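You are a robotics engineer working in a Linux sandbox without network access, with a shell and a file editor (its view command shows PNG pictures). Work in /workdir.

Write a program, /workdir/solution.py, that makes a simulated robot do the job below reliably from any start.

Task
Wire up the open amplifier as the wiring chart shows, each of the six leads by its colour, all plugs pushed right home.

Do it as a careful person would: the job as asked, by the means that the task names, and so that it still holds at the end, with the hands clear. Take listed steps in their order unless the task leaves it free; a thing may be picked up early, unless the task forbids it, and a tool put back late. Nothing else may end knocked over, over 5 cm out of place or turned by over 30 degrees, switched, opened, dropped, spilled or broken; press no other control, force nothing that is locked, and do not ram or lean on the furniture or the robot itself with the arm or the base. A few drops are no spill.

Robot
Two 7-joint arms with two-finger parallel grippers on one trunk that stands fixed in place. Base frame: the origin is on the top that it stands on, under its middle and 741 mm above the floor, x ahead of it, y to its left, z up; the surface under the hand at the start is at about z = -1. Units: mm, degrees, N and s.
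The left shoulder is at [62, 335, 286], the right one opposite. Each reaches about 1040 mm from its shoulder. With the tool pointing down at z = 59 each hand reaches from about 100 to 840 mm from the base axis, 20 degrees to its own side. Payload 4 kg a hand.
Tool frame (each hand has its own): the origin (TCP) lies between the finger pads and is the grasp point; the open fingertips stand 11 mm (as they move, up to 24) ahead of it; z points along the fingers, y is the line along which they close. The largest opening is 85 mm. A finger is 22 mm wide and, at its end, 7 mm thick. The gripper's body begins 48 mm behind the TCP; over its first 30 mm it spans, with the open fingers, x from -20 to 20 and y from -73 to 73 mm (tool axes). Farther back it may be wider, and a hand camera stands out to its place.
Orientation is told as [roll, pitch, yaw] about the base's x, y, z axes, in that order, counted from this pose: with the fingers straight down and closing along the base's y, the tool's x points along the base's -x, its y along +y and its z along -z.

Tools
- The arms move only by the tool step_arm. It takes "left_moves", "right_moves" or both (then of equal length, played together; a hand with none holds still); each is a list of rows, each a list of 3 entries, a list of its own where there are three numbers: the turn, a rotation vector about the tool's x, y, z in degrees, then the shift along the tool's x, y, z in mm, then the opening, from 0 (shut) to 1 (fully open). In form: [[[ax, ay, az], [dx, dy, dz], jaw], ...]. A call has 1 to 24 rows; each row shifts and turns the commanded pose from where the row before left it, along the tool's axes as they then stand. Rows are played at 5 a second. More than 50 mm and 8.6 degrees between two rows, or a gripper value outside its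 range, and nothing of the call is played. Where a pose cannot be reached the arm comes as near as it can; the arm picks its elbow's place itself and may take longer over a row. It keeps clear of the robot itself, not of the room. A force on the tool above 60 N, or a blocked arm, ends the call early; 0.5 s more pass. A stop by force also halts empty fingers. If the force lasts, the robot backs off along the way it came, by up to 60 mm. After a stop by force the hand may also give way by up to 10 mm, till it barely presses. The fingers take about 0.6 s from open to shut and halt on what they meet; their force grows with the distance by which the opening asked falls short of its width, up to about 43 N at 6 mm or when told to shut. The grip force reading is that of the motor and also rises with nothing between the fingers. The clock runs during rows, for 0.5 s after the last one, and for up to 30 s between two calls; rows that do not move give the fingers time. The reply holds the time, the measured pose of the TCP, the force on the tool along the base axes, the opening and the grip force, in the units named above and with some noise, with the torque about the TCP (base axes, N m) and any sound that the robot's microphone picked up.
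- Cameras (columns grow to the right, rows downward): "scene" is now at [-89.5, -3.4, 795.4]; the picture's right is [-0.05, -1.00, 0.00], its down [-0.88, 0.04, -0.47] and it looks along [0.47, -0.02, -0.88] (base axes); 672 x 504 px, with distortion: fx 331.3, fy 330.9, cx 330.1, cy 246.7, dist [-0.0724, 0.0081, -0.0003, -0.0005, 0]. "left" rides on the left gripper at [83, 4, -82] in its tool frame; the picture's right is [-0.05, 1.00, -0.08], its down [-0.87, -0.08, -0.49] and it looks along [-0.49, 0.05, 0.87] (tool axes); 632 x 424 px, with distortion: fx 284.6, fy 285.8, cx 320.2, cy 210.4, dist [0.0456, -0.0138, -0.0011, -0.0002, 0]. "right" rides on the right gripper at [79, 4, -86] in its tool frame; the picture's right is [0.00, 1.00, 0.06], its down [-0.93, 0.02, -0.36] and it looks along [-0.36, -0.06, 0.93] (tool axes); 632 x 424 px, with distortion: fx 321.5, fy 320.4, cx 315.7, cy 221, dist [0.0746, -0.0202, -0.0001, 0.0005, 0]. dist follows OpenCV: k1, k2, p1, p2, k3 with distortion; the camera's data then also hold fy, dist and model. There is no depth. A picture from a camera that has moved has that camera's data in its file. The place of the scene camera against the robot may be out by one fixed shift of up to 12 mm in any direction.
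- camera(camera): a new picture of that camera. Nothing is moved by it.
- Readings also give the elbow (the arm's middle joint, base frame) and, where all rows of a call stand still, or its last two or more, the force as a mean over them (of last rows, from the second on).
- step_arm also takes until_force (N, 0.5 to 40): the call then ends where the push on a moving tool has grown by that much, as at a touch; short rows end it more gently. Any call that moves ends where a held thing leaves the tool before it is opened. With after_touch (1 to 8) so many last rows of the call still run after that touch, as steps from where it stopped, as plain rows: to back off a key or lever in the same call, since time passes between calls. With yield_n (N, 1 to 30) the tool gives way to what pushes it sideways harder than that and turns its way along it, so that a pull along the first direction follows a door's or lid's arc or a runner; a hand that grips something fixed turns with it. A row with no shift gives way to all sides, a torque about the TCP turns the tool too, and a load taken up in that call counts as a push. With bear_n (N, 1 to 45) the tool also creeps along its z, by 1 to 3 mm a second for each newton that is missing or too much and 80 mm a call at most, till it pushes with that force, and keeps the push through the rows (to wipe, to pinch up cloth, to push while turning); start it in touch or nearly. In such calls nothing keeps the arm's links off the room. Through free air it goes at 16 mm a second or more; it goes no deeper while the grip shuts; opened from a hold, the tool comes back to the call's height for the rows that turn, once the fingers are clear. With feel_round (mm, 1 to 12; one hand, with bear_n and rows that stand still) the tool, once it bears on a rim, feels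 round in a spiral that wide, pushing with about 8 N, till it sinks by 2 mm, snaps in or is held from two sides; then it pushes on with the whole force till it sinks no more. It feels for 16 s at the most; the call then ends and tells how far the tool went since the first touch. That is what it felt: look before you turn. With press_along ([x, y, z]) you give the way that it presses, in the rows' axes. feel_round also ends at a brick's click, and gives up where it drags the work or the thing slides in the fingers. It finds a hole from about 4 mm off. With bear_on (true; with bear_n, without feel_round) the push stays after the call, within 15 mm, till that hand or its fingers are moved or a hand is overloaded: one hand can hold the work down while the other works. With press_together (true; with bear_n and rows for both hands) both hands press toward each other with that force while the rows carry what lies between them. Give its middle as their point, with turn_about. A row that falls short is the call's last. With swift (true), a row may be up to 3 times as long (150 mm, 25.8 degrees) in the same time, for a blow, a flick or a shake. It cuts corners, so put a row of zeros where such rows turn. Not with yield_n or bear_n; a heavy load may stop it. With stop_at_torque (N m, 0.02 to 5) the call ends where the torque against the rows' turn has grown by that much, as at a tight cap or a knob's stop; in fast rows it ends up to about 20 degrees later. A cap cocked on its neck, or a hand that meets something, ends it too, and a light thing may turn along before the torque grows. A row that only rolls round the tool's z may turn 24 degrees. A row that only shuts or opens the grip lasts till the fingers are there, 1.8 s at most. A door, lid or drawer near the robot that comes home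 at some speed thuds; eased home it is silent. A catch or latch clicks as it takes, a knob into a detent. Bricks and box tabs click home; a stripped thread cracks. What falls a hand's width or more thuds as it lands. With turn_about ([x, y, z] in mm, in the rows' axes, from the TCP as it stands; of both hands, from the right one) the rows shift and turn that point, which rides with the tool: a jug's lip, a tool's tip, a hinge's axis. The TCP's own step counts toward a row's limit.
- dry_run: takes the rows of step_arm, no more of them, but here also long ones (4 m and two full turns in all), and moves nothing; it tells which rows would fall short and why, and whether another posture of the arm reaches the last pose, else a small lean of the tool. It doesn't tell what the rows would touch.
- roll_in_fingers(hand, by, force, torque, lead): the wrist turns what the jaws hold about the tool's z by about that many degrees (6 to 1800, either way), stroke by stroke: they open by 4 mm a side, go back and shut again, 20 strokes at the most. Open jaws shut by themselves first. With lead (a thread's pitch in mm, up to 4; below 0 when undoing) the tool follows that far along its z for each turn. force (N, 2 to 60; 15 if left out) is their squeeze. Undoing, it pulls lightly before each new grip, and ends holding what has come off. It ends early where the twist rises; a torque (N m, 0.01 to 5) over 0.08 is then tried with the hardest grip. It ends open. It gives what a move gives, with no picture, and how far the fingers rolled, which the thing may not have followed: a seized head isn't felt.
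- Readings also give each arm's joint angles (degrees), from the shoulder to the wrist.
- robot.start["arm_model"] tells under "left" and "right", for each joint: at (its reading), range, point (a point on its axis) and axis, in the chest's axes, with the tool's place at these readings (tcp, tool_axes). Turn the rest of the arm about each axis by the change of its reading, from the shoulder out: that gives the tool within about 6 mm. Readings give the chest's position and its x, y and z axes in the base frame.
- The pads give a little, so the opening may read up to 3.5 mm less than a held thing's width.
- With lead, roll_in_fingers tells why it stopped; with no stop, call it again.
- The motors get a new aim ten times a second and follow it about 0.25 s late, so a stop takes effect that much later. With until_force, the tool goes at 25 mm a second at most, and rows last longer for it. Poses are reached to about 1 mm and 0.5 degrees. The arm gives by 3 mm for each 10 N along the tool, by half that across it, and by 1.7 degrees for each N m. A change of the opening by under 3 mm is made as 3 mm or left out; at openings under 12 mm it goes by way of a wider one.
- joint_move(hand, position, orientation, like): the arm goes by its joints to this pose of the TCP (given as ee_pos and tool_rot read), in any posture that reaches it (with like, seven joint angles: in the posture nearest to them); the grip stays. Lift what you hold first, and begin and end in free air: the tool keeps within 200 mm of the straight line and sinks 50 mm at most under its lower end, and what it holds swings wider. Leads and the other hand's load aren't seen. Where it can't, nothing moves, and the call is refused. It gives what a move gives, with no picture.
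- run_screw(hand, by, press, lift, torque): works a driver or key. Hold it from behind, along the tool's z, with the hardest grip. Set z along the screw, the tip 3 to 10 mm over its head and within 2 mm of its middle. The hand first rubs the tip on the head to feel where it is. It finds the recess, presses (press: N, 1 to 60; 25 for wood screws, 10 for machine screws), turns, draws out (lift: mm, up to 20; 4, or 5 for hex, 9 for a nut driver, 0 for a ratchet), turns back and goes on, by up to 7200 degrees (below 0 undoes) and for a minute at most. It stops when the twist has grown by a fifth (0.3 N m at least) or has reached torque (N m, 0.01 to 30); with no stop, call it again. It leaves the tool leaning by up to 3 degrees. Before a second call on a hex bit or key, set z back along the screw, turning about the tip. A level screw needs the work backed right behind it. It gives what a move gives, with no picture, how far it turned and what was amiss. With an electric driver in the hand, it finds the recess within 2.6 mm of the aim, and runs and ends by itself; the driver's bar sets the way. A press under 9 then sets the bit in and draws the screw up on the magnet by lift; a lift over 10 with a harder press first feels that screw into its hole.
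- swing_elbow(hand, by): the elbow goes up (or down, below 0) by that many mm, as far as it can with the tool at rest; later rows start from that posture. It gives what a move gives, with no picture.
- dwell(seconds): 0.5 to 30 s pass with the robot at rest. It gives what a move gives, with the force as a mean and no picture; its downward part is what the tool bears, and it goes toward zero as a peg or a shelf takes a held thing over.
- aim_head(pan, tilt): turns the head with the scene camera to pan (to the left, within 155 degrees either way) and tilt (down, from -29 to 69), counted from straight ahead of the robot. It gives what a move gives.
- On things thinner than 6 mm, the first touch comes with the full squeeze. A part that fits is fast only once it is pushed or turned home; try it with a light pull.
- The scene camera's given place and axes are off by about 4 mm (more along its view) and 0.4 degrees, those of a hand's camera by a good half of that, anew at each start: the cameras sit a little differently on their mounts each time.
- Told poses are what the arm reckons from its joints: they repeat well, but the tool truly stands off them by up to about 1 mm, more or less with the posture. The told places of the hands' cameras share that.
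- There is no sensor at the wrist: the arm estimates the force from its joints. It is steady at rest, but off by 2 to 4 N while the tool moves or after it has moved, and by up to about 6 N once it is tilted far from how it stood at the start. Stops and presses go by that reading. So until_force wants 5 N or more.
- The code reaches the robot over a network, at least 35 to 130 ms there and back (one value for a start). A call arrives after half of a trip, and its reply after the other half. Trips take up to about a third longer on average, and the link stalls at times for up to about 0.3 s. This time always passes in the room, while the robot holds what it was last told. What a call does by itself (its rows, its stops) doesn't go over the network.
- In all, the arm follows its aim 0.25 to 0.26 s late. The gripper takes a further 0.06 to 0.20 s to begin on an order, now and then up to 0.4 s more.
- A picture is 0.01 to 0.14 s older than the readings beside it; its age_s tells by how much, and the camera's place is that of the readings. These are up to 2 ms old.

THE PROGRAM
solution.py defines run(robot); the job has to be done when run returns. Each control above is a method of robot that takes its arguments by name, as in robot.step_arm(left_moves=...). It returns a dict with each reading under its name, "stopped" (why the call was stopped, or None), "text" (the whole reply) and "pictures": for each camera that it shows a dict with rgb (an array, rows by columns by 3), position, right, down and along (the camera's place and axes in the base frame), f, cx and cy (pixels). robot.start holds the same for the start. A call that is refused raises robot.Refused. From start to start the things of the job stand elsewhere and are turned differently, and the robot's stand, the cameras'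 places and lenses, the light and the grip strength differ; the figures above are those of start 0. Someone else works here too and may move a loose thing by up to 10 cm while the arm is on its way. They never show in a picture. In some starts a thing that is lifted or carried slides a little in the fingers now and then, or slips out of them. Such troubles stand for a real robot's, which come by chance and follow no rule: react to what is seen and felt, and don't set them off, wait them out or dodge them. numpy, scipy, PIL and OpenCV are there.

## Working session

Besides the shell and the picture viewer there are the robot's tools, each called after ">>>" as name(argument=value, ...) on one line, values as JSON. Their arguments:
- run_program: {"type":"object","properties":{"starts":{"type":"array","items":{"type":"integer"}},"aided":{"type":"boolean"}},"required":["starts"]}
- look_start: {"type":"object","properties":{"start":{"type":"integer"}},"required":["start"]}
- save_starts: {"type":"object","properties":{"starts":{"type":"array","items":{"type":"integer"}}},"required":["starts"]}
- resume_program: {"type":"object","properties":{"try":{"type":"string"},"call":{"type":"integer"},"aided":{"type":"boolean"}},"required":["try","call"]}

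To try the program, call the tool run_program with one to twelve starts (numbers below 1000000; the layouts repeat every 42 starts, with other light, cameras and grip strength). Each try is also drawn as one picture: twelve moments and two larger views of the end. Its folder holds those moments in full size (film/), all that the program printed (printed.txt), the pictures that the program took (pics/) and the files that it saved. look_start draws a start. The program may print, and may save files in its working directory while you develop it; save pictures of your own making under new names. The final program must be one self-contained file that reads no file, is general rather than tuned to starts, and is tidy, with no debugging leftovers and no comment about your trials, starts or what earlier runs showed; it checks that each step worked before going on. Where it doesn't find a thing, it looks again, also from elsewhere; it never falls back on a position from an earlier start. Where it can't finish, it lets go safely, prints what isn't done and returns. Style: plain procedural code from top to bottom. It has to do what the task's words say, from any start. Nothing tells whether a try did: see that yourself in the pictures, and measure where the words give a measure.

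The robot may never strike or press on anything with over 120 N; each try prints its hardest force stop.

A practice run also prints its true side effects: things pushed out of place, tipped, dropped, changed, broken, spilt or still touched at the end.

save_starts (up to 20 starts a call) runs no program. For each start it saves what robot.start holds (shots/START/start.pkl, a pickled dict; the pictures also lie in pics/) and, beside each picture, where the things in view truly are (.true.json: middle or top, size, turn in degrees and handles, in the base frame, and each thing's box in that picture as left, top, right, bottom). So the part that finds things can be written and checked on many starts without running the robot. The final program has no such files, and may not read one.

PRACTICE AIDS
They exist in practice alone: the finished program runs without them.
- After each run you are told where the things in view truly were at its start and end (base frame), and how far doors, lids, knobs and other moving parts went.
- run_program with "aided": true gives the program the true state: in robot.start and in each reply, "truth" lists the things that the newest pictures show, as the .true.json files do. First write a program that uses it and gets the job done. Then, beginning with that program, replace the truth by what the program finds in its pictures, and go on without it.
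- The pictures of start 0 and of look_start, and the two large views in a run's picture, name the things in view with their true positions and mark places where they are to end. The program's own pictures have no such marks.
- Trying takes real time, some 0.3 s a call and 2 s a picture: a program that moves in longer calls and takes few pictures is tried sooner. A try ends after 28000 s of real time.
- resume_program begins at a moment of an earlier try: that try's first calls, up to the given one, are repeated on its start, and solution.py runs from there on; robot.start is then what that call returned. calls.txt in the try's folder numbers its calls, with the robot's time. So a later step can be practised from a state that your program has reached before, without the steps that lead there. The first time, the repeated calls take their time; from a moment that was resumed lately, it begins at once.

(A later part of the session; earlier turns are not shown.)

```bash
cd /workdir && cat src/50_job.py
```

```text
# ---------------------------------------------------------------- handling the plugs

# Where the pin is tried, from the expected middle of the hole: (toward the hand, along the line of the fingers).
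PROBES = ((0, 0), (2.6, 0), (-2.6, 0), (1.3, 2.3), (-1.3, -2.3), (1.3, -2.3), (-1.3, 2.3),
          (5.2, 0), (-5.2, 0), (0, 4.6), (0, -4.6))
PAD_CORNER = np.array([PAD_HALF_WIDTH, 0.0, FINGERTIP])
# A plug that stands in a socket can be taken this much deeper than one on the bench.
DEEPER = 4.0


def holds(hand, back=GRIP_BACK):
    return abs(W.reading[hand + "_finger_gap"] - opening(back, 0)) < 1.7


def let_go(hand):
    set_gap(hand, opening())
    withdraw(hand)


def forget_lead(colour, last_seen):
    """Takes a lead that has been carried off out of the maps, and notes where to look for it."""
    W.ground[W.ground == ground_code(colour)] = BARE
    W.plugs = [plug for plug in W.plugs if plug.colour != colour]
    W.last_seen[colour] = last_seen


def take_up(pick):
    """Closes the fingers on a plug that lies on the bench.  Gives the place of its face in the tool's frame, or None."""
    hand = pick.hand

    def pose_on(plug):
        return pick_pose(plug.face - pick.back * W.scale * plug.axis, plug.axis, pick.lean, pick.flip)

    W.tried_grips.append((hand, pick.plug.face - pick.back * W.scale * pick.plug.axis, pick.lean))
    p, R = pose_on(pick.plug)
    set_gap(hand, max(pick.gap, opening()))
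    if not go_to(hand, stand_off(p, R), R):
        return None
    plug = refine_plug([take(hand)], pick.plug, 6)
    if plug is None:
        return None
    p, R = pose_on(plug)
    if pick.gap < W.gap[hand]:
        set_gap(hand, pick.gap)
    on_the_bench = tip_height(p, R) < 1.8
    if come_down(hand, p, R, (28, 15)):
        follow(hand, [(p - 5 * UP * on_the_bench, R)], 4.0, until_force=6)
        short = measured_pose(hand)[0][2] - p[2]
        if short < 2.5:
            shift(hand, UP * (0.8 if on_the_bench else -short))
            set_gap(hand, 0.0)
            if holds(hand, pick.back):
                p, R = measured_pose(hand)
                return (plug.face - p) @ R * [1, 0, 1]
            set_gap(hand, pick.gap)
    withdraw(hand)
    return None


def put_down(hand, p, R):
    follow(hand, [(p - 3 * UP, R)], 4.0, until_force=6)
    let_go(hand)


def move_plug(move):
    """Lays a plug in a better place."""
    hand, face = move.hand, take_up(move)
    if face is None:
        return
    p, R = measured_pose(hand)
    for end_p, end_R, end_q in move.onward:
        here, there = p + R @ face, end_p + end_R @ face
        stations = ((here, 0), (here + 25 * UP, 0), (here + 50 * UP, 0.1), (there + 50 * UP, 1), (there + 10 * UP, 1))
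        poses = plan_carry(hand, face, stations, end_q, end_R)
        if poses:
            arrived = follow(hand, poses, 25.0)
            W.last_seen[move.plug.colour] = measured_pose(hand)[0]
            return put_down(hand, end_p, end_R) if arrived else let_go(hand)
    let_go(hand)


def route_to_socket(here, option, lead_in):
    """The stations of a plug's face from where it is to a point over its socket.

    The first plug of a lead goes so high that the other one hangs clear, covering the distance lead_in as it rises.
    It keeps that plug outside the case, sets it down at the landing and tows it in from there.
    """
    top = socket_top(option.socket)
    if option.landing is None:
        return ((here, 0), (here + 20 * UP, 0), (at_height(0.85 * here + 0.15 * top, top[2] + 65), 0.25),
                (at_height(0.5 * here + 0.5 * top, top[2] + 85), 0.85), (top + 10 * option.side + 62 * UP, 1))
    hang, way = top + option.landing, unit(option.landing)
    corners = []
    if off_case(np.linspace(here, hang, 30)[4:-4]).min() == 0 and off_case(here) > 0:
        corners = [from_amp((-CASE_HALF[0] - 45, np.clip(to_amp(end)[1], -CASE_HALF[1] - 30, CASE_HALF[1] + 30)), 0)
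                   for end in (here, hang)]
    plan = at_height([here] + corners + [hang], 0.0)
    plan[0] += lead_in * unit(at_height(W.amp_middle, 0.0) - plan[0])
    under = cells(np.linspace(plan[:-1], plan[1:], 30))
    plan[:, 2] = W.bench + HANG_LENGTH * W.scale + np.clip(np.maximum(W.heights[2][under], W.loops[under]).max(), 30, 130)
    gone = np.r_[0, np.cumsum(norm(np.diff(plan, axis=0)))]
    return ([(here, 0), (here + 40 * UP, 0)] + list(zip(plan, 0.3 + 0.5 * gone / gone[-1]))
            + [(at_height(hang, W.bench + 0.85 * HANG_LENGTH * W.scale), 0.93), (hang - 30 * way + TOW_HEIGHT * UP, 1),
               (top + 15 * way + TOW_HEIGHT * UP, 1)])


def plan_delivery(hand, face, options):
    """The first of some deliveries that the arm can make from where it holds a plug, with its poses; or None."""
    p, R = measured_pose(hand)
    for option in options[:6] + options[6:40:3]:
        for lead_in in (0, 70):
            option.poses = plan_carry(hand, face, route_to_socket(p + R @ face, option, lead_in), option.q, option.R)
            if option.poses:
                return option
    return None


def sight_socket(sightings, socket):
    """The top of a socket as the hand's camera has seen it from close by."""
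    def misses(x):
        return np.concatenate([x / 2.0] + [(hole_misses(view, holes, x) / [[0.35 if hole[0] == socket else 1.2]
                                                                           for hole in holes]).ravel()
                                           for view, holes in sightings if holes])

    return socket_top(socket) + least_squares(misses, np.zeros(3), loss="soft_l1", f_scale=2.0).x


def level(hand):
    return measured_pose(hand)[0][2]


def touch_down(hand, most):
    """Goes down until the hand bears lightly on something, by so many millimetres at the most.  Gives its level."""
    shift(hand, -most * UP, 1.5, until_force=6)
    shift(hand, -2 * UP)
    return level(hand)


def bear_down(hand, most, lowest, steady):
    """Pushes down in small steps until a snap, a force or a level; then eases off.  A steady hand takes out what it
    wanders sideways.  Gives the force at which the snap came, or None."""
    start, idle = measured_pose(hand)[0], W.reading[hand + "_contact_force"][2]
    sent, force, snapped = np.zeros(3), 0.0, None
    for _ in range(24):
        snapped = force if heard("snap") else None
        step = (start - measured_pose(hand)[0]) * [0.6, 0.6, 0] * steady - 2.0 * UP
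        sent += step
        if not shift(hand, step):
            break
        force = W.reading[hand + "_contact_force"][2] - idle
        if snapped is not None or level(hand) < lowest or force > most:
            shift(hand, 0.8 * (measured_pose(hand)[0] - start - sent))
            break
    return force if heard("snap") else snapped


def feel_for_hole(hand, face, option):
    """Sets the pin of the held plug into a socket's hole, where it sinks lower than on the flat beside it.
    Gives the socket's top and the place that the hand will have when the plug is home; or None."""
    socket, R = option.socket, option.R
    pin = W.scale * (13 if socket in JACK_SOCKETS else 9) * UP
    sightings = []
    for aside, rise in ((0, 22), (5, 12)):
        view = take(hand)
        sightings.append((view, find_holes(view, 7)))
        top = sight_socket(sightings, socket)
        touch = top + pin - R @ face
        if not come_down(hand, touch + aside * R[:, 1], R, (rise,)):
            return None
    if not any(holes for _, holes in sightings):
        return None
    heard("snap")
    flat = touch_down(hand, 16)
    for along, across in PROBES if -3 < flat - touch[2] < 10 else ():
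        aside = along * option.side + across * R[:, 1]
        spot = at_height(touch + aside, flat)
        if not (shift(hand, 7 * UP) and come_down(hand, spot, R, (4, 2.5, -3.5)) and holds(hand)):
            return None
        if level(hand) < flat - 0.7:
            return top + aside / 2, spot - pin
    return None


def press_shoulder(hand, top, option):
    """Pushes home a plug that stands in its socket, with the pads' corners on its back end, on both sides of the cord.

    That gives more force than the grip does.  A plug that snaps late and springs back has a cord caught under it.
    """
    home = top + PLUG_BODY * W.scale * UP - option.R @ PAD_CORNER + (option.lean - 52) / 10 * option.side
    set_gap(hand, opening())
    if not come_down(hand, home, option.R, (17, 13, 10)):
        return False
    set_gap(hand, 5.5)
    before = touch_down(hand, 14)
    force = bear_down(hand, 50, home[2] - 3.5, True) if before > home[2] - 3 else None
    if force is None or force < 26 or W.sprung.count(option.socket) > 1:
        return force is not None
    shift(hand, 7 * UP)
    if before - touch_down(hand, 12) > 3:
        return True
    W.sprung.append(option.socket)
    return False


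def take_standing(hand, top, grip):
    """Closes the open fingers on a plug that stands in a socket."""
    p, R = seated_pose(top - DEEPER * grip.side, grip.side, grip.lean)
    if follow(hand, [(p - 12 * R[:, 2] + 4 * UP, R)], 16.0) and follow(hand, [(p, R)], until_force=9):
        set_gap(hand, 0.0)
    return holds(hand)


def pull_out(hand):
    shift(hand, 24 * UP, 3.0)
    return holds(hand)


def push_home(hand, face, option):
    """Pushes a plug into its socket until it has snapped, or withstands a pull.  Failing that, takes it out again."""
    found = feel_for_hole(hand, face, option)
    if found is None:
        return False
    top, home = found
    if bear_down(hand, 19, home[2] - 2.5, False) is not None:
        return True
    astray = measured_pose(hand)[0] - home
    if astray[2] < 0.3 or norm(astray[:2]) > 3.5:
        return False
    if press_shoulder(hand, top, option):
        return True
    set_gap(hand, opening())
    return take_standing(hand, top + 2 * UP, option) and not pull_out(hand)


def stand_aside(hand, colour, face, mate):
    """Brings an upright plug down to a free spot of the bench, a little way from the lead's other plug."""
    p, R = measured_pose(hand)
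    ways, heights = grid(WAYS, (16, 30, 50, 90)).reshape(-1, 2).T
    spots = at_height(mate + 80 * heading(ways), W.bench + heights)
    cost = (np.minimum(rate_poses(hand, spots - R @ face, np.tile(R, (len(spots), 1, 1)), opening())[1], 50) + heights / 8
            + ground_cost(colour, spots[:, None] + 25 * heading(WAYS)) + np.maximum(80 - off_case(spots), 0) / 8
            + np.maximum(ROOMY_FROM - spots[:, 0], 0) / 25)
    end = spots[cost.argmin()] - R @ face
    follow(hand, [(at_height(on_way, p[2] + 45), R) for on_way in (p, mate - R @ face, end)] + [(end, R)], 25.0)


def deliver(hand, colour, face, option):
    """Takes a held plug to a socket, pushes it home and lets go.  Failing that, lays it on the bench."""
    p, R = measured_pose(hand)
    first = option.landing is not None
    mate = socket_top(option.socket) + (170 * unit(option.landing) if first else 0)
    arrived = follow(hand, option.poses, 30.0)
    if arrived and holds(hand) and push_home(hand, face, option):
        W.seated[option.socket] = colour
        W.tried_landings += [(option.socket, option.landing)] * first
        update_heights()
        forget_lead(colour, mate)
    elif not holds(hand):
        forget_lead(colour, mate)
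    else:
        W.tried_sides.append((hand, option.socket, option.side))
        reached = -1 if arrived else np.argmin([norm(on_way - measured_pose(hand)[0]) for on_way, _ in option.poses])
        if arrived and first:
            stand_aside(hand, colour, face, mate)
            forget_lead(colour, mate)
        elif shift(hand, 24 * UP, 6.0) and follow(hand, option.poses[reached::-1], 30.0):
            return put_down(hand, p, R)
    let_go(hand)


def plug_in(pick):
    face = take_up(pick)
    if face is not None:
        option = plan_delivery(pick.hand, face, pick.onward)
        if option:
            deliver(pick.hand, pick.plug.colour, face, option)
        else:
            let_go(pick.hand)


def replug(colour, pull):
    """Pulls out the one seated plug of a lead and delivers it anew, which lays the other plug on the bench again."""
    hand, socket = pull.hand, pull.socket
    W.tried_sides.append((hand, socket, pull.side))
    p, R = seated_pose(socket_top(socket), pull.side, pull.lean)
    set_gap(hand, opening())
    if not go_to(hand, stand_off(p, R), R):
        return
    view = take(hand)
    top = sight_socket([(view, find_holes(view, 7))], socket)
    del W.seated[socket]
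    update_heights()
    if take_standing(hand, top, pull):
        p, R = measured_pose(hand)
        face = (top - p) @ R * [1, 0, 1]
        option = plan_delivery(hand, face, pull.onward)
        if option and pull_out(hand):
            return deliver(hand, colour, face, option)
    W.seated[socket] = colour
    update_heights()
    let_go(hand)


# ---------------------------------------------------------------- keeping track

# Places on the bench, in the amplifier's measure, from which the leads are looked for.
LOOKOUTS = (((60, -290), "right"), ((-130, -270), "right"), ((-210, -70), "right"),
            ((-210, 70), "left"), ((-130, 270), "left"), ((70, 290), "left"))


def working_hand():
    return max(HANDS, key=lambda hand: np.abs(joints(hand) - rest_posture(hand)).max())


def look_down(hand, point, distance):
    return go_and_look(hand, point, distance) or go_and_look(other(hand), point, distance)


def search_amp():
    """Looks round for the amplifier with the head, the arms out of the way."""
    for hand in HANDS:
        rest(hand)
    for pan in (0, 25, -25):
        order(W.robot.aim_head, pan=pan, tilt=60)
        if spot_amp(take("scene")):
            return True
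    return False


def inspect_amp():
    """Follows the amplifier if it has been moved, and strikes off the plugs that are no longer in their sockets."""
    view = look_down(working_hand(), from_amp((-20, 0), 70), 300)
    if view and 3 * len(find_holes(view, 6)) < len(SOCKETS) - len(W.seated):
        middle, yaw = W.amp_middle, W.amp_yaw
        if (spot_amp(view) or search_amp()) and norm(W.amp_middle - middle) + 100 * abs(W.amp_yaw - yaw) > 12:
            update_heights()
            view = look_down(view.camera, from_amp((-20, 0), 70), 300) or view
        else:
            W.amp_middle, W.amp_yaw = middle, yaw
        for search in (16, 5):
            holes = find_holes(view, search)
            if holes:
                fit_amp([(view, holes)], False)
    for socket, _, _ in find_holes(view, 4, list(W.seated)) if view else []:
        forget_lead(W.seated.pop(socket), socket_top(socket))
    update_heights()


def find_lead(colour, hand):
    """Takes a fresh look at a lead's loose plugs and measures them.  Searches the bench if they are gone."""
    spots = [middle_of(plug) for plug in loose_plugs(colour)]
    if len(spots) == 2 and norm(spots[0] - spots[1]) < 130:
        spots = [np.mean(spots, 0)]
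    if colour in W.last_seen:
        spots.insert(0, W.last_seen.pop(colour))
    looks = [(hand, on_bench(spot), distance) for distance in (230, 350) for spot in spots]
    wide = [(who, from_amp(place, PLUG_RADIUS), 340) for place, who in LOOKOUTS]
    if anchor_of(colour) is not None:
        wide = sorted(wide, key=lambda look: norm(look[1] - socket_top(anchor_of(colour))))[:3]
    for look in looks + wide:
        views = [look_down(*look)]
        if views[0]:
            survey(views[0])
            update_heights()
            fresh = [plug for plug in loose_plugs(colour) if plug.view is views[0]]
            measured = list(filter(None, [measure_plug(views[0].camera, plug, views) for plug in fresh]))
            W.plugs = [plug for plug in W.plugs if all(plug is not old for old in fresh)] + measured
            if measured:
                return True
    return False


def wire_lead(colour):
    """Works on one lead until it is done, or for as long as there is something to try."""
    for _ in range(9):
        if not open_sockets(colour):
            return
        guess = best_pick(colour, deliveries(colour)) if loose_plugs(colour) and colour not in W.last_seen else None
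        pick = move = None
        if find_lead(colour, guess.hand if guess else working_hand()):
            options = deliveries(colour)
            pick = best_pick(colour, options)
            least = min((option.cost for hand in HANDS for by_lean in options[hand] for option in by_lean), default=0)
            move = best_move(colour, options) if pick is None or pick.cost > least + 6.5 else None
        if move and (pick is None or move.cost + 4.5 < pick.cost):
            move_plug(move)
            continue
        if pick:
            plug_in(pick)
        elif anchor_of(colour) is not None and (pull := best_pull(colour)):
            replug(colour, pull)
        else:
            return
        inspect_amp()


# ---------------------------------------------------------------- the job

def set_up(robot):
    vars(W).clear()
    W.robot, W.reading, W.sounds, W.random = robot, robot.start, "", np.random.default_rng(0)
    W.arm = {hand: arm_model(robot.start, hand) for hand in HANDS}
    W.gap = dict.fromkeys(HANDS, FULL_GAP)
    W.camera_fix = {camera: np.zeros(6) for camera in HANDS + ("scene",)}
    W.white = dict.fromkeys(HANDS, np.array([1.05, 1.03, 0.92]))
    W.camera_mount = {hand: (robot.start["pictures"][hand]["position"] - measured_pose(hand)[0]) @ measured_pose(hand)[1]
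                      for hand in HANDS}
    W.scale, W.bench, W.wiring, W.seated = 1.0, -3.0, None, {}
    W.plugs, W.last_seen, W.tried_grips, W.tried_sides, W.tried_landings, W.sprung = [], {}, [], [], [], []
    W.heights, W.loops = [np.full(MAP_XY.shape[:2], 200.0)] * 3, np.zeros(MAP_XY.shape[:2])
    W.clutter = np.zeros(MAP_XY.shape[:2], bool)
    W.ground = np.full(MAP_XY.shape[:2], UNSEEN, np.int8)


def study_bench():
    """Measures the amplifier with both hands' cameras, reads the chart and maps the leads."""
    if not (spot_amp(as_view("scene", W.robot.start["pictures"]["scene"])) or search_amp()):
        return False
    W.chart = SimpleNamespace(foot=W.amp_middle + [125, 0], yaw=0.0, scale=1.5, lean=np.radians(30))
    update_heights()
    sightings, views = [], []
    for hand in HANDS:
        way = 1 if hand == "left" else -1
        colours = []
        for across, distance, yaw in ((0, 300, 0), (-60 * way, 240, way * np.pi / 2), (60 * way, 240, -way * np.pi / 2)):
            view = go_and_look(hand, from_amp((-20, across), SOCKET_HEIGHT + 5), distance, (0, -across / 120, -1), yaw)
            for search in (20, 5):
                holes = find_holes(view, search) if view else []
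                if len(holes) > 3:
                    fit_amp(sightings + [(view, holes)], True)
            if len(holes) > 3:
                sightings.append((view, holes))
                colours += [hole[2] / hole[2].mean() for hole in holes]
                W.white[hand] = np.median(colours, 0)
        update_heights()
        for sideways in (0, 0.4, -0.4):
            if W.wiring is None:
                view = go_and_look(hand, at_height(W.amp_middle + [110, 0], W.bench + 150), 290, (1, sideways, -0.8), 0)
                score, chart = spot_chart(view) if view else (0, None)
                if score > 0.6:
                    W.chart, W.wiring = chart, read_chart(view, chart)
                    update_heights()
        views += [go_and_look(hand, from_amp(place, 30), 320) for place, who in LOOKOUTS if who == hand]
    for view in filter(None, views):
        survey(view)
    update_heights()
    return len(sightings) > 1 and W.wiring is not None


def wiring_turn(colour):
    """The leads are wired from the middle of the case outward, so that the hand need not reach across finished ones."""
    back, left = SOCKETS[list(W.wiring[colour])].mean(0)
    return abs(left) - 0.8 * back


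def run(robot):
    set_up(robot)
    if not study_bench():
        print("Not done: the amplifier or its wiring chart could not be made out; no lead is plugged in.")
        return
    for _ in range(3):
        for colour in sorted(W.wiring, key=wiring_turn):
            wire_lead(colour)
    for hand in HANDS:
        rest(hand)
    for colour in W.wiring:
        for socket in open_sockets(colour):
            print(f"Not done: the {colour} lead is not plugged into {SOCKET_NAMES[socket]}.")
```

```bash
cd /workdir && cat src/30_see.py
```

```text
# ---------------------------------------------------------------- pictures

# The middle of what a hand's camera sees past the fingers, in the tool's axes.
SIGHT = unit([-0.21, 0.0, 1.0])


def as_view(camera, told):
    view = SimpleNamespace(camera=camera, rgb=np.asarray(told["rgb"], np.float32), place=np.array(told["position"]),
                           axes=np.array([told["right"], told["down"], told["along"]]),
                           focal=np.array([told["f"], told.get("fy", told["f"])]),
                           centre=np.array([told["cx"], told["cy"]]), dist=told.get("dist", np.zeros(5)))
    view.free = np.ones(view.rgb.shape[:2], np.uint8)
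    if camera in HANDS:
        p, R = measured_pose(camera)
        half = W.reading[camera + "_finger_gap"] / 2
        tip = FINGERTIP - 12 * (2 * half / FULL_GAP) ** 2
        pad = box_points((-12, 12), (half - 0.5, half + 10), (tip - 38, tip + 1), 99)
        knuckle = box_points((-18, 18), (half + 2, half + 26), (tip - 56, tip - 40), 99)
        link = np.vstack([knuckle, box_points((-19, 19), (14, 58 + half / 2), (-62, -56), 99)])
        for part in (pad, np.vstack([pad[pad[:, 2] < 0], knuckle]), link):
            for way in (1, -1):
                outline = project(view, p + (part * [1, way, 1]) @ R.T)
                cv2.fillConvexPoly(view.free, cv2.convexHull(np.rint(outline).astype(np.int32)), 0)
    return view


def take(camera):
    return as_view(camera, W.robot.camera(camera=camera)["pictures"][camera])


def project(view, points):
    """Pixels of base-frame points, with what is known of the error in the camera's mounting taken out."""
    fix = W.camera_fix[view.camera]
    seen = ((points - view.place) @ view.axes.T - fix[:3]) @ Rotation.from_rotvec(fix[3:]).as_matrix()
    x, y = np.moveaxis(np.clip(seen[..., :2] / np.maximum(seen[..., 2:], 1e-3), -1.6, 1.6), -1, 0)
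    k1, k2, p1, p2, k3 = view.dist
    r2 = x * x + y * y
    radial = 1 + r2 * (k1 + r2 * (k2 + r2 * k3))
    return view.centre + view.focal * np.stack([x * radial + 2 * p1 * x * y + p2 * (r2 + 2 * x * x),
                                                y * radial + p1 * (r2 + 2 * y * y) + 2 * p2 * x * y], -1)


def sample(view, points):
    """The colours at a sheet of points, and which of the points are in the picture and not behind the fingers."""
    pixels = project(view, points).astype(np.float32)
    return (cv2.remap(view.rgb, pixels, None, cv2.INTER_LINEAR, borderMode=cv2.BORDER_REPLICATE),
            cv2.remap(view.free, pixels, None, cv2.INTER_NEAREST) > 0)


def in_sight(eye, points):
    """Whether nothing that is known to stand on the bench lies between low points and an eye."""
    ray = eye - points
    clear = np.ones(ray.shape[:-1], bool)
    for rise in (0, 12, 24, 32, 52, 100, 170, 260):
        on_ray = points + ray * np.minimum(rise / ray[..., 2:], 1)
        clear &= W.heights[0][cells(on_ray)] < on_ray[..., 2] - W.bench + (-4 if rise else 1)
    return clear


def go_and_look(hand, target, distance, sight=-UP, yaw=None):
    """A picture of a point, taken as nearly as may be along the given line of sight and with the given yaw."""
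    g = grid(np.radians(np.arange(0, 360, 20)), (-0.5, -0.25, 0, 0.25, 0.5), (-0.5, -0.25, 0, 0.25, 0.5), (1, 1.25))
    g = g.reshape(-1, 4)
    level = turn(UP, g[:, 0]) @ TOOL_DOWN
    along = unit(unit(sight) + at_height(g[:, 1:3], 0.0))
    spin = np.cross(level @ SIGHT, along)
    R = Rotation.from_rotvec(unit(spin) * np.arcsin(norm(spin))[:, None]).as_matrix() @ level
    eye = target - distance * g[:, 3:] * along
    p = eye - R @ W.camera_mount[hand]
    q, cost = postures(hand, p, R)
    tips, body, loops = hand_clearance(hand, p, R, FULL_GAP)
    cost += np.where((np.minimum(tips, body) > 35) & (loops > 10) & in_sight(eye, target), 0, np.inf)
    cost += 4 * norm(g[:, 1:3]) + 4 * g[:, 3] + np.abs(q - joints(hand)).max(-1) / 90
    if yaw is not None:
        cost -= 3 * np.cos(g[:, 0] - yaw)
    for i in np.argsort(cost)[:8]:
        if np.isfinite(cost[i]) and go_to(hand, p[i], R[i]):
            if W.gap[hand] < FULL_GAP:
                set_gap(hand, FULL_GAP)
            return take(hand)
    return None


# ---------------------------------------------------------------- the amplifier and its chart

def features(rgb):
    """Two colour differences and the local contrast: what stays the same under any light."""
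    log = np.log(rgb.astype(np.float32) + 12)
    light = 0.6 * log.mean(-1)
    return np.dstack([log[..., 0] - log[..., 1], log[..., 2] - log[..., 1], light - cv2.blur(light, (15, 15))])


def drawing(xy, as_chart):
    """How the amplifier, or its drawing on the chart, looks at nominal places."""
    rgb = np.full(xy.shape[:-1] + (3,), 240 if as_chart else 120, np.float32)
    if as_chart:
        rgb[in_box(xy, CASE_PARTS[0][0])] = 205
    for box, colour in BOARDS:
        rgb[in_box(xy, box)] = 0.45 * np.array(colour) + 125 if as_chart else colour
    if not as_chart:
        rgb[np.abs(xy[..., None, :] - SOCKETS).max(-1).min(-1) < 9] = (190, 190, 175)
    return features(cv2.GaussianBlur(rgb, (0, 0), 1.5))


def spot_amp(view):
    """Finds the amplifier roughly by the pattern of its boards."""
    xy = grid(np.arange(-40, 760, 3), np.arange(-600, 900, 3))
    seen = features(sample(view, at_height(xy, W.bench + 32))[0])
    patch = grid(np.arange(-180, 181, 3), np.arange(-180, 181, 3))
    finds = []
    for yaw in np.radians(np.arange(-45, 46, 3)):
        local = patch @ turn(UP, yaw)[:2, :2]
        mask = in_box(local, CASE_PARTS[0][0], -7).astype(np.float32)
        match = np.nan_to_num(cv2.matchTemplate(seen, drawing(local, False), cv2.TM_CCOEFF_NORMED, mask=mask),
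                              posinf=0, neginf=0)
        finds.append((match.max(), yaw, xy[np.unravel_index(match.argmax(), match.shape)] + 180))
    score, yaw, middle = max(finds, key=lambda find: find[0])
    if score > 0.55:
        W.amp_yaw, W.amp_middle = yaw, middle
    return score > 0.55


def find_holes(view, search, sockets=None):
    """The empty sockets that the picture shows near where they are expected: numbers, pixels and colours."""
    step = 0.4
    span = step * np.arange(-round((search + 7.2) / step), round((search + 7.2) / step) + 1)
    radius = norm(grid(np.arange(-18, 19), np.arange(-18, 19))) * step
    holes = []
    for socket in set(range(len(SOCKETS))) - set(W.seated) if sockets is None else sockets:
        rgb, free = sample(view, from_amp(SOCKETS[socket] + grid(span, span), SOCKET_HEIGHT))
        pattern = np.clip(radius - (2.3 if socket in JACK_SOCKETS else 3.25), -0.6, 0.6).astype(np.float32)
        match = cv2.matchTemplate(rgb.min(-1), pattern, cv2.TM_CCOEFF_NORMED)
        i, j = np.unravel_index(match.argmax(), match.shape)
        if match[i, j] < 0.8 or min(i, j) == 0 or max(i, j) == len(match) - 1 or not free[i:i + 37, j:j + 37].all():
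            continue
        fine = [(a - c) / (2 * (a + c - 2 * b)) for a, b, c in (match[i - 1:i + 2, j], match[i, j - 1:j + 2])]
        place = SOCKETS[socket] + span[[i + 18, j + 18]] + step * np.array(fine)
        holes.append((socket, project(view, from_amp(place, SOCKET_HEIGHT)),
                      np.median(rgb[i:i + 37, j:j + 37][radius > 5], 0)))
    return holes


def hole_misses(view, holes, offset):
    return project(view, socket_top([hole[0] for hole in holes]) + offset) - [hole[1] for hole in holes]


def fit_amp(sightings, calibrate):
    """Fits the amplifier's place to the holes seen in pictures.

    With calibrate, also its size, the bench's height and the errors in the mounting of the hands' cameras.
    """
    before = np.r_[W.amp_middle, 150 * W.amp_yaw, W.bench]
    spread = np.array([2.0, 2.0, 3.5, 0.004, 0.004, 0.004])

    def misses(x):
        W.amp_middle, W.amp_yaw = x[:2], x[2] / 150
        if calibrate:
            W.bench, W.scale = x[3], 1 + 0.06 * x[4]
            W.camera_fix.update(zip(HANDS, x[5:17].reshape(2, 6) * spread))
        return np.vstack([hole_misses(*seen, 0.5 * offset) for seen, offset in zip(sightings, x[17:].reshape(-1, 3))])

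    fit = least_squares(lambda x: np.r_[misses(x).ravel() / 0.15, (x[:4] - before) / 20, x[4:]],
                        np.r_[before, np.zeros(13 + 3 * len(sightings))], loss="soft_l1", f_scale=2.0)
    return np.median(norm(misses(fit.x)))


def chart_points(xy, chart):
    slope = np.sin(chart.lean) * heading(chart.yaw) + np.cos(chart.lean) * UP
    return at_height(chart.foot, W.bench) + chart.scale * ((xy[..., :1] - CHART_SHEET[0]) * slope
                                                           + xy[..., 1:] * heading(chart.yaw + np.pi / 2))


def spot_chart(view):
    """Finds how the chart stands behind the amplifier."""
    xy = grid(np.arange(-99, 106, 3), np.arange(-168, 169, 3))

    def plain(image):
        return unit((image - image.mean((0, 1))).ravel())

    def chart_of(x):
        return SimpleNamespace(foot=x[:2], yaw=x[2] / 200, scale=x[3] / 150, lean=x[4] / 200)

    def misses(x, blur):
        rgb = sample(view, chart_points(xy, chart_of(x)))[0]
        return np.r_[plain(features(cv2.GaussianBlur(rgb, (0, 0), blur))) - wanted, (x[3:] - (183, 105)) / 400]

    wanted = plain(drawing(xy, True))
    guesses = grid(W.amp_middle[0] + np.arange(90, 290, 20), W.amp_middle[1] + np.arange(-120, 121, 24),
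                   [0], [183], [105]).reshape(-1, 5)
    fits = []
    for x in sorted(guesses, key=lambda x: norm(misses(x, 4)))[:3]:
        for blur in (3, 1.5):
            x = least_squares(lambda y: misses(y - 1000, blur), x + 1000, diff_step=1e-3, max_nfev=25).x - 1000
        fits.append((1 - norm(misses(x, 1.5)) ** 2 / 2, chart_of(x)))
    return max(fits, key=lambda fit: fit[0])


def read_chart(view, chart):
    """The two sockets of each colour, by the dots on the chart; None if any of them is in doubt."""
    rgb, free = sample(view, chart_points(SOCKETS[:, None] + grid((-2, 0, 2), (-2, 0, 2)).reshape(-1, 2), chart))
    unlike = norm(tint(view, np.median(rgb, 1))[:, None] - np.repeat(list(TINTS.values()), 2, 0))
    sockets, slots = linear_sum_assignment(unlike)
    if not free.all() or (unlike[sockets, slots] > unlike.min(1) + 0.03).any():
        return None
    return {colour: tuple(sockets[slots // 2 == k].tolist()) for k, colour in enumerate(TINTS)}


# ---------------------------------------------------------------- the leads

TINTS = {"white": (-0.01, -0.01), "yellow": (0.195, 0.24), "red": (0.44, 0.02), "green": (-0.2, 0.2),
         "blue": (-0.24, -0.23), "purple": (0.005, -0.195)}
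BENCH_TINT = np.array([-0.045, 0.012])
# What a cell of the ground map holds; the leads' colours count up from 1.
UNSEEN, FOREIGN, BARE = -2, -1, 0


def ground_code(colour):
    return 1 + list(TINTS).index(colour)


def tint(view, rgb):
    """Colours without their brightness, against the cream of the sockets."""
    balanced = rgb / W.white[view.camera] + 1
    return balanced @ np.array([[1, 0], [-0.5, 0.866], [-0.5, -0.866]]) / balanced.sum(-1, keepdims=True)


def likeness(view, rgb, free, colour, step):
    """For each point of a sheet, from 0 to 1, whether it has a lead's colour."""
    if colour == "white":
        light = (rgb / W.white[view.camera]).min(-1)
        filled = np.where(free, light, np.median(light[free]) if free.any() else 0)
        around = cv2.medianBlur(np.clip(filled, 1, 255).astype(np.uint8), 2 * int(30 / step) + 1)
        strength = (light / around - 1) / 0.7
        astray = norm(tint(view, rgb) - TINTS[colour]) / 0.055
    else:
        seen, wanted = tint(view, rgb) - BENCH_TINT, TINTS[colour] - BENCH_TINT
        strength = seen @ wanted / (wanted @ wanted)
        astray = norm(seen - strength[..., None] * wanted) / (0.035 + 0.12 * norm(seen))
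    return (np.clip((strength - 0.25) / 0.4, 0, 1) * np.clip((1.4 - astray) / 0.4, 0, 1) * free).astype(np.float32)


def paler_than_bench(view, rgb, free, points):
    """From 0 to 1, whether points lack the green of the bench behind them, as a white plug does even in the shade."""
    ray = points - view.place
    free = free & (W.heights[1][cells(view.place + ray * (W.bench - view.place[2]) / ray[..., 2:])] == 0)
    tints, light = tint(view, cv2.GaussianBlur(rgb, (0, 0), 1)), rgb.mean(-1)
    green = free & (norm(tints - BENCH_TINT) < np.minimum(norm(tints - TINTS["white"]), 0.04))
    if green.sum() < 500:
        return np.zeros(free.shape)
    bench = np.median(tints[green], 0)
    wanted = TINTS["white"] - bench
    pale = np.clip(((tints - bench) @ wanted / (wanted @ wanted) - 0.4) / 0.4, 0, 1)
    return pale * (free & (norm(tints - TINTS["white"]) < 0.05) & (light > 0.5 * np.median(light[green])))


def plug_points(face, axis, places):
    """Points given as (along the axis from the face, to the left) on plugs that lie flat."""
    return face[..., None, :] + W.scale * (places[:, :1] * axis[..., None, :]
                                           + places[:, 1:] * np.cross(UP, axis)[..., None, :])


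def find_plugs(colour, share, corner):
    """The plugs in a top view with one point to the millimetre: a body with a sleeve and a cord at one end."""
    thick = cv2.filter2D(share, -1, disc(4) / disc(4).sum())
    near_cord = cv2.dilate(share, disc(3))
    parts = ((share, (-22, -17, -12, -7, -3), (-4.5, 0, 4.5), 1.0), (share, (-27, -29, -31), (-1.5, 1.5), 0.5),
             (near_cord, (-36, -40, -44), (0,), 0.3), (share, (-22, -17, -12, -7, -3), (-9, 9), -0.7),
             (share, (3, 5), (-5.5, 5.5), -0.4), (share, (-29, -32), (-6.5, 6.5), -0.3), (share, (5, 16), (0,), -0.2))
    middles = 2 * np.argwhere(thick[::2, ::2] > 0.75)
    if not 0 < len(middles) < 4000:
        return []
    axis = heading(np.radians(np.arange(0, 360, 7.5)))
    face = at_height(middles, 0.0)[:, None] + PLUG_BODY / 2 * W.scale * axis
    means = []
    for image, along, across, _ in parts:
        points = plug_points(face, axis, grid(along, across).reshape(-1, 2))
        means.append(ndimage.map_coordinates(image, [points[..., 0], points[..., 1]], order=1).mean(-1))
    score = sum(mean * part[3] for mean, part in zip(means, parts)) * (means[0] > 0.7) * (means[1] > 0.4)
    plugs = []
    while score.max() > 1.15:
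        i, j = np.unravel_index(score.argmax(), score.shape)
        plugs.append(SimpleNamespace(colour=colour, face=corner + face[i, j], axis=axis[j], score=score[i, j]))
        score[segment_distance(middles, face[i, j, :2], (face[i, j] - 30 * axis[j])[:2]) < 9] = 0
    return plugs


def opened(mask, radius):
    """What is left of a mask where a disc of so many cells' radius fits into it."""
    return cv2.morphologyEx(mask.astype(np.uint8), cv2.MORPH_OPEN, disc(radius)) > 0


def survey(view):
    """Enters what a picture shows of the bench in the maps and in the list of loose plugs."""
    low, high = cells(view.place - 340), cells(view.place + 340)
    window = np.s_[low[0]:high[0], low[1]:high[1]]
    level = W.bench + PLUG_RADIUS * W.scale
    coarse = at_height(MAP_XY[window], level)
    seen = sample(view, coarse)[1] & (unit(view.place - coarse)[..., 2] > 0.64) & (off_case(coarse) < 330)
    seen &= in_sight(view.place, coarse) | W.clutter[window]
    if not seen.any():
        return
    fine = coarse[0, 0] + at_height(grid(*(np.arange(2 * size) for size in seen.shape)), 0.0)
    rgb, free = sample(view, fine)
    free &= np.kron(ndimage.binary_dilation(seen, iterations=2), np.ones((2, 2), bool))
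    tints = tint(view, cv2.blur(rgb, (5, 5))[::2, ::2])
    bench = np.median(np.vstack([tints[seen & (norm(tints - BENCH_TINT) < 0.035)], BENCH_TINT]), 0)
    off_bench = cv2.medianBlur(norm(tints - bench).astype(np.float32), 5)
    wide = opened(ndimage.binary_fill_holes(opened(off_bench > 0.03, 2) & (W.heights[0][window] == 0) | W.clutter[window]
                                            & (off_bench > 0.03)), 8)
    wide = cv2.dilate(wide.astype(np.uint8), disc(3)) > 0
    ground = np.where(off_bench < 0.03, BARE, FOREIGN)
    plugs = []
    for colour in TINTS:
        share = likeness(view, rgb, free, colour, 1.0)
        pieces, _ = ndimage.label(share > 0.3, np.ones((3, 3)))
        ground[((np.bincount(pieces.ravel()) > 40)[pieces] & (pieces > 0))[::2, ::2] & ~wide] = ground_code(colour)
        for plug in find_plugs(colour, share, coarse[0, 0]):
            distance = norm(coarse - plug.face + 12 * plug.axis)
            if plug.score > 1.68 or (not wide[distance < 8].any() and (off_bench[distance < 35] < 0.03).mean() > 0.3):
                plugs.append(plug)
    W.ground[window][seen] = ground[seen]
    gaudy = ndimage.binary_fill_holes(opened(wide & (off_bench > 0.13), 2))
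    for plug in plugs:
        gaudy &= norm(coarse - middle_of(plug)) > 32
    W.clutter[window][seen] = (gaudy & (off_case(coarse) > 60))[seen]
    whole = np.zeros_like(W.clutter)
    whole[window] = ndimage.binary_erosion(seen, iterations=3)
    kept = [old for old in W.plugs if not whole[cells([old.face, old.face - 35 * old.axis])].all()
            and all(norm(old.face - new.face) > 9 for new in plugs)]
    for plug in plugs:
        plug.view = view
    W.plugs = kept + plugs


def middle_of(plug):
    return plug.face - PLUG_BODY / 2 * W.scale * plug.axis


def sight_plug(view, plug, search):
    """Fits a plug's outline to a picture.  Gives the eye, the ray to the plug's middle and the normal of the plane
    in which its axis is seen, or None if the picture shows no such plug there."""
    ray = unit(middle_of(plug) - view.place)
    left = unit(np.cross(plug.axis, ray))
    slant = abs(ray @ plug.axis) / norm(np.cross(ray, plug.axis))
    places = grid(np.arange(-40, 36, 0.5), np.arange(-32, 32, 0.5))
    points = middle_of(plug) + W.scale * places @ [plug.axis, left]
    rgb, free = sample(view, points)
    used = free & in_box(places, (-20, 16, -9, 9), search)
    if slant > 1.5 or used.sum() < 1500:
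        return None
    share = likeness(view, rgb, free, plug.colour, 0.5)
    if plug.colour == "white":
        share = np.maximum(share, paler_than_bench(view, rgb, free, points))
    share, places = share[used], places[used]

    def outline(x, every=1):
        along, across = ((places[::every] - x[:2]) @ turn(UP, x[2] / 20)[:2, :2]).T
        bulge = slant * np.sqrt(np.maximum(PLUG_RADIUS ** 2 - across ** 2, 0))
        body = np.maximum(np.abs(across) - PLUG_RADIUS, np.abs(along) - PLUG_BODY / 2 - bulge)
        tail = np.abs(across) - np.interp(-along - PLUG_BODY / 2, (0, PLUG_SLEEVE, 9, 12, 14), (4, 2.8, 1.5, 1.5, -2))
        return 1 / (1 + np.exp(np.minimum(body, np.maximum(tail, along)) / 0.45))

    guesses = grid(range(-6, 7, 3), np.linspace(-search, search, 7), np.linspace(-search, search, 5)).reshape(-1, 3)
    guess = min(guesses, key=lambda x: norm(outline(x, 3) - share[::3]) ** 2 + 0.3 * x @ x)
    x = least_squares(lambda x: outline(x) - share, guess + 0.1, loss="soft_l1", f_scale=0.3).x
    if outline(x).sum() < 1330 or outline(x) @ share < 0.6 * outline(x).sum():
        return None
    ray = unit(middle_of(plug) + W.scale * x[:2] @ [plug.axis, left] - view.place)
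    return view.place, ray, unit(np.cross(heading(x[2] / 20)[:2] @ [plug.axis, left], ray))


def refine_plug(views, plug, search=5):
    """A plug as some pictures show it, or None.  Its tilt and height are kept where the pictures don't tell them."""
    sights = [sight for sight in (sight_plug(view, plug, search) for view in views) if sight]
    if not sights:
        return None
    eyes, rays, normals = map(np.array, zip(*sights))
    before = np.r_[middle_of(plug), np.arctan2(plug.axis[1], plug.axis[0]), np.arcsin(plug.axis[2])]

    def axis_of(x):
        return np.cos(x[4]) * heading(x[3]) + np.sin(x[4]) * UP

    x = least_squares(lambda x: np.r_[np.cross(rays, x[:3] - eyes).ravel(), 50 * normals @ axis_of(x),
                                      (x - before) * (0, 0, 0.08, 0, 3)], before).x
    return SimpleNamespace(colour=plug.colour, face=x[:3] + PLUG_BODY / 2 * W.scale * axis_of(x), axis=axis_of(x),
                           score=plug.score, view=plug.view, parallax=norm(normals[:, None] - normals).max())


def resting_height(tilt):
    """How high the middle of a plug is while its front edge is on the bench."""
    return W.bench + W.scale * (PLUG_BODY / 2 * np.abs(np.sin(tilt)) + PLUG_RADIUS * np.cos(tilt))


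def measure_plug(hand, plug, views):
    """Looks at a plug from its sides, since its cord may hold it aslant.  Adds new pictures to the given ones."""
    left = unit(np.cross(UP, plug.axis))
    left *= np.sign(left @ (views[0].place - plug.face)) or 1
    found = None
    for sight in (None, 0.8 * left - UP, -0.8 * left - UP):
        if sight is not None:
            views += filter(None, [go_and_look(hand, middle_of(plug), 210, sight)])
        found = refine_plug(views, plug, 11)
        found = found and refine_plug(views, found)
        if found and found.parallax > 0.45:
            break
    if not found or found.parallax < 0.25:
        return found and refine_plug(views[:1], plug)
    middle, tilt = middle_of(found), np.arcsin(found.axis[2])
    if -0.05 < tilt < 0.1:
        found.axis, tilt = unit(found.axis * [1, 1, 0]), 0.0
    if middle[2] < resting_height(tilt) + 8 or not tilt:
        middle[2] = resting_height(tilt)
    found.face = middle + PLUG_BODY / 2 * W.scale * found.axis
    return found
```

```bash
cd /workdir && for f in dev/dbg.py dev/mk.sh dev/off.py dev/pics.py dev/flow.sh dev/res.py dev/xa.py dev/x4.py dev/fails.py dev/t8.py; do echo "=== $f"; cat $f; done; ls runs | tail -30
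```

```text
=== dev/dbg.py


# ---- debug wrappers
import pickle,time,traceback
_out=open('log.txt','w');_t0=time.time();_log=[];_truth={}
np.set_printoptions(precision=1,suppress=True,linewidth=220)
def say(*a): print('%5.0f %4.0f'%(W.reading['time'],time.time()-_t0),*[round(float(x),2) if isinstance(x,(float,np.floating)) else x for x in a],file=_out,flush=True)
def wrap(name,after):
    f=globals()[name]
    def g(*a,**k):
        r=f(*a,**k);after(r,*a,**k);return r
    globals()[name]=g
class Counted:
    def __init__(s,r): s.r=r;s.n=0
    def __getattr__(s,k):
        f=getattr(s.r,k)
        if k in('start','Refused'): return f
        def g(**kw):
            s.n+=1
            try: r=f(**kw)
            except s.r.Refused as e: say('  REFUSED',k,e);raise
            if k=='dry_run' and 'fall short' in r['text']: say('  dry',r['text'][:170])
            elif k!='dry_run' and k!='camera' and (r['stopped'] and 'until_force' not in kw or 'out of reach' in r['text']): say('  STOP',k,r['stopped'] or r['text'][-200:])
            if r.get('heard'): say('  heard',r['heard'])
            return r
        return g
def take(camera):
    r=W.robot.camera(camera=camera);pic=r['pictures'][camera]
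    _log.append((camera,pic,{k:v for k,v in W.reading.items() if k not in('pictures','truth')},r.get('truth')))
    _truth['now']=r.get('truth') or [];_truth['n']=W.robot.n
    return as_view(camera,pic)
def tr(colour): return [(t['centre'],t.get('tilt')) for t in _truth.get('now',[]) if t['name']==colour+' plug']
def hd(a): return int(np.degrees(np.arctan2(a[1],a[0])))
def pl(p): return '%s h%d t%d s%.2f'%(middle_of(p).round(),hd(p.axis),-np.degrees(np.arcsin(p.axis[2])),p.score)
def now(c): return [(t['centre'],t.get('tilt')) for t in W.reading.get('truth',[]) if t['name']==c+' plug']
def near(p): return min(now(_truth['c']),key=lambda t:norm(t[0]-p),default=None)
wrap('study_bench',lambda r:say('study',r,W.amp_middle,np.degrees(W.amp_yaw),W.bench,'%.3f'%W.scale,[W.camera_fix[h][:3] for h in HANDS],{c:sum(p.colour==c for p in W.plugs) for c in TINTS}))
wrap('find_lead',lambda r,c,h:(_truth.update(c=c),say('find',c,r,'#%d'%(len(_log)-1),[pl(p) for p in loose_plugs(c)],tr(c))))
wrap('best_pick',lambda r,c,o:say('  pick',r and (r.hand,pl(r.plug),'lean %d gap %d cost %.1f onward %.1f sock %d'%(r.lean,r.gap,r.cost,r.onward[0].cost,r.onward[0].socket))))
wrap('best_pull',lambda r,c:say('  PULL',r and (r.hand,r.socket,r.lean,r.cost)))
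wrap('best_move',lambda r,c,o:say('  move',r and (r.hand,pl(r.plug),'back %d lean %d flip %d cost %.1f'%(r.back,r.lean,r.flip,r.cost),r.onward[0][0])))
wrap('refine_plug',lambda r,v,p,s=5:s==6 and say('    refine #%d'%(len(_log)-1),r and ((r.face-p.face)[:2],hd(r.axis)-hd(p.axis))))
def _tu(r,pick):
    h=pick.hand;p,R=measured_pose(h);_truth['tip']=tip_height(p,R);_truth['lean']=pick.lean
    say('  take_up',r if r is not None else 'FAILED','back',pick.back,'gap',W.reading[h+'_finger_gap'],W.reading[h+'_grasp_force'],'tip z',tip_height(p,R),near(p),'call',W.robot.n)
wrap('take_up',_tu)
wrap('travel',lambda r,h,q,*a:r or say('  travel failed',h,joints(h),q))
wrap('go_to',lambda r,h,p,R:r or say('  go_to failed',h,p))
wrap('stand_aside',lambda r,h,*a:say('  STAND ASIDE',measured_pose(h)[0]))
wrap('take_standing',lambda r,h,*a:say('  take_standing',r,W.reading[h+'_finger_gap']))
wrap('pull_out',lambda r,h:say('  pull_out',r,W.reading[h+'_finger_gap']))
wrap('go_and_look',lambda r,h,t,*a:r or say('  no view',h,t))
wrap('plan_delivery',lambda o,h,f,os:say('  route',o and 'sock %d side %d way %s %s %.1f rank %d/%d'%(o.socket,hd(o.side),o.landing is not None and (hd(o.landing),int(norm(o.landing))),o.q.round(),o.cost,[x is o for x in os].index(True),len(os))))
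wrap('sight_socket',lambda r,ss,s:say('    sight #%d'%(len(_log)-1),r-socket_top(s),[x[0] for x in ss[-1][1]]) or _truth.update(top=r))
_ia=inspect_amp
def inspect_amp():
    a=dict(W.seated);m=W.amp_middle;_ia()
    if a!=W.seated or m is not W.amp_middle: say('INSPECT #%d'%(len(_log)-1),set(a)-set(W.seated),W.amp_middle-m)
_ph=push_home
def rel(e,R): return np.array([e@unit(-R[:,2]*[1,1,0]),e@R[:,1],e[2]])
def push_home(hand,face,o):
    socket,R=o.socket,o.R
    _truth['face']=face;_truth['first']=None;_truth['k']=0;_truth['sh']=0;r=_ph(hand,face,o);_truth.pop('face');t=near(socket_top(socket));f=_truth['first']
    say('  PUSH',socket,r,hand,'probes',_truth['k'],'shoulder',_truth['sh'],'lean',o.lean,'tip',_truth.get('tip'),'err',f and t and (rel(np.array(f[0])-t[0],R),f[1],t[1]),'call',W.robot.n);return r
def where(h):
    p,R=measured_pose(h);return rel(p+R@_truth['face']-_truth['top'],R),W.reading[h+'_contact_force'][2],near(p)
def _cd(r,h,p,R,rises):
    if 'face' in _truth and rises[-1]<0:
        _truth['k']+=1;say('    probe',*where(h))
        if _truth['first'] is None: _truth['first']=near(p)
wrap('come_down',_cd)
def _sh(r,h,by,*a,**k): _truth['peak']=max(_truth.get('peak',0),W.reading[h+'_contact_force'][2])
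wrap('shift',_sh)
wrap('touch_down',lambda r,h,m:(say('    touch',m,*where(h)),_truth.update(peak=0,sh=_truth['sh']+(m==14))))
wrap('bear_down',lambda r,h,m,l,st:'face' in _truth and say('    bear',m,r,'peak',_truth['peak'],*where(h)))
_run=run
def run(robot):
    try: _run(Counted(robot));say('END',W.seated)
    except Exception: traceback.print_exc(file=_out);_out.flush();raise
    finally: pickle.dump((_log,{k:v for k,v in vars(W).items() if k not in('robot','heights','loops','reading','clutter','plugs')}),open('log.pkl','wb'))
=== dev/mk.sh
cd /workdir; cat src/*.py dev/dbg.py > solution.py; python -m py_compile solution.py && date
=== dev/off.py
import pickle,glob,sys,time
sys.path.insert(0,'dev')
from mont import mont
exec(''.join(open(f).read() for f in sorted(glob.glob('src/*.py'))))
np.set_printoptions(precision=2,suppress=True,linewidth=200)
def load(d):
    log,w=pickle.load(open(d+'/log.pkl','rb'))
    vars(W).clear();W.white=dict.fromkeys(HANDS,np.array([1.05,1.03,.92]));vars(W).update(w);W.clutter=np.zeros(MAP_XY.shape[:2],bool);update_heights()
    V=[]
    for cam,pic,rd,tr in log:
        W.reading=rd;v=as_view(cam,pic);v.truth=tr;v.reading=rd;V.append(v)
    return V
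_load=load
def load(d):
    V=_load(d)
    if '011_' in d or '010_' in d:
        for h in HANDS: W.white[h]=np.median([x[2]/x[2].mean() for v in [v for v in V if v.camera==h][:3] for x in find_holes(v,5)],0)
    return V
=== dev/pics.py
import sys,pickle,cv2,numpy as np
sys.path.insert(0,'dev')
from mont import mont
log,w=pickle.load(open('runs/'+sys.argv[1]+'/log.pkl','rb'));sc=float(sys.argv[2]);ims=[]
for n in sys.argv[3:]:
    i=cv2.resize(np.asarray(log[int(n)][1]['rgb'],np.uint8)[...,::-1],None,fx=sc,fy=sc,interpolation=cv2.INTER_AREA);cv2.putText(i,n,(2,14),0,0.5,(0,255,255),1);ims.append(i)
mont(ims,min(len(ims),int(2.01/sc)),'/tmp/m.png')
=== dev/flow.sh
grep -v "refine\|sight\|touch\|probe\b\|bear\|heard snap\|take_standing True\|pull_out True\|heard pop$" runs/$1/log.txt | awk -v a=$2 -v b=$3 '$1>=a && $1<=b' | cut -c1-6,12- | sed -e 's/np.float64//g; s/\.0\b//g; s/  */ /g; s/array//g; s/ err .*call/ call/; s/ back [0-9.]* gap.* tip z/ tip/' | cut -c1-${4:-150}
=== dev/res.py

def restore(robot,d):
    set_up(robot)
    w=pickle.load(open('/workdir/runs/'+d+'/log.pkl','rb'))[1]
    for k in ('camera_fix','white','scale','bench','wiring','amp_middle','amp_yaw','chart','ground','camera_mount','arm'): setattr(W,k,w[k])
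    update_heights()
_su=set_up
def set_up(robot):
    st=dict(robot.start)
    if 'arm_model' not in st or any(h not in st.get('pictures',{}) for h in HANDS):
        s0=pickle.load(open('/workdir/shots/0/start.pkl','rb'))
        class F: start=s0
        _su(F);W.robot=robot
        order(robot.dwell,seconds=0.5)
    else: _su(robot)
=== dev/xa.py

def begin(robot,d,h,c,gap=0):
    restore(robot,d);W.gap[h]=gap;_truth['c']=c
    p0,R0=measured_pose(h);X.update(h=h,p0=p0,R0=R0,tw=unit(-R0[:,2]*[1,1,0]),y=R0[:,1])
X={}
def T(s=''):
    h=X['h'];p,R=measured_pose(h);R0=X['R0']
    f=p+R@[6,0,25]-X['p0']-R0@[6,0,25]
    t=min((t for t in W.reading['truth'] if t['name']==_truth['c']+' plug'),key=lambda t:norm(t['centre']-p))
    say(s,rel(f,R0),'rot',rel(np.degrees(rotvec(R@R0.T)),R0),'F',rel(np.array(W.reading[h+'_contact_force']),R0),t['centre'],t['tilt'])
=== dev/x4.py
def _run(robot):
    begin(robot,'021_start42','right','yellow');h=X['h'];T()
    for i in range(9):
        shift(h,-1.2*UP+(X['p0']-measured_pose(h)[0])*[.6,.6,0])
    T()
    for i in range(8):
        shift(h,0.7*X['tw'])
    T();p1=measured_pose(h)[0]
    for i in range(14):
        shift(h,-1.2*UP+(p1-measured_pose(h)[0])*[.6,.6,0]);T(i)
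        if 'snap' in W.sounds: break
=== dev/fails.py
import sys,re
for d in sys.argv[1:]:
    L=open(d+'/log.txt').read().split('\n');print('==',d)
    for i,l in enumerate(L):
        if re.search(r'PUSH \d+ False',l):
            j=i-1
            while 'route' not in L[j]: j-=1
            blk=L[j:i]
            t=[x for x in blk if 'touch 16' in x];pr=[x for x in blk if 'probe' in x];rest=[x for x in blk if re.search('bear|touch 1[24]|take_st|pull_out|STOP',x)]
            c=lambda x:re.sub(r'\s+',' ',re.sub(r'\(\[[^\]]*, ([-\d.]+)\], (\d+)\)',r'z\1/\2',x[11:])).strip()
            print(l[:5],'s'+l.split()[3],'1st' if 'way (' in L[j] else '2nd',re.search(r'lean \d+',l)[0],'|',c(t[0])[9:] if t else '-','| n%d'%len(pr),c(pr[-1])[6:] if pr else '','|',' ; '.join(map(c,rest)))
=== dev/t8.py
exec(open('dev/off.py').read())
import sys
for d in sys.argv[1:]:
    log,w=pickle.load(open(d+'/log.pkl','rb'))
    vars(W).update(w)
    tr=log[-1][3]
    out={}
    for t in tr:
        if t['name'].endswith('plug'):
            c=np.array(t['centre']);s=np.argmin(norm(socket_top(np.arange(12))[:,:2]-c[:2]))
            out[int(s)]=(round(c[2]-socket_top(s)[2],1),t.get('tilt'))
    print(d[-6:],'%.3f'%W.scale,' '.join('%d:%.1f/%d'%(s,*out[s]) for s in sorted(out)))
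print([t for t in tr if 'white' in t['name'] or 'amp' in t['name']])
013_start1
014_start1
015_start1
016_start1
017_start0
017_start1
017_start2
017_start3
017_start4
017_start5
017_start6
017_start7
018_start6
019_start6
020_start6
021_start42
021_start43
021_start44
021_start45
021_start46
021_start47
021_start48
021_start49
021_start50
021_start51
021_start52
021_start53
022_start42
023_start42
024_start42
```

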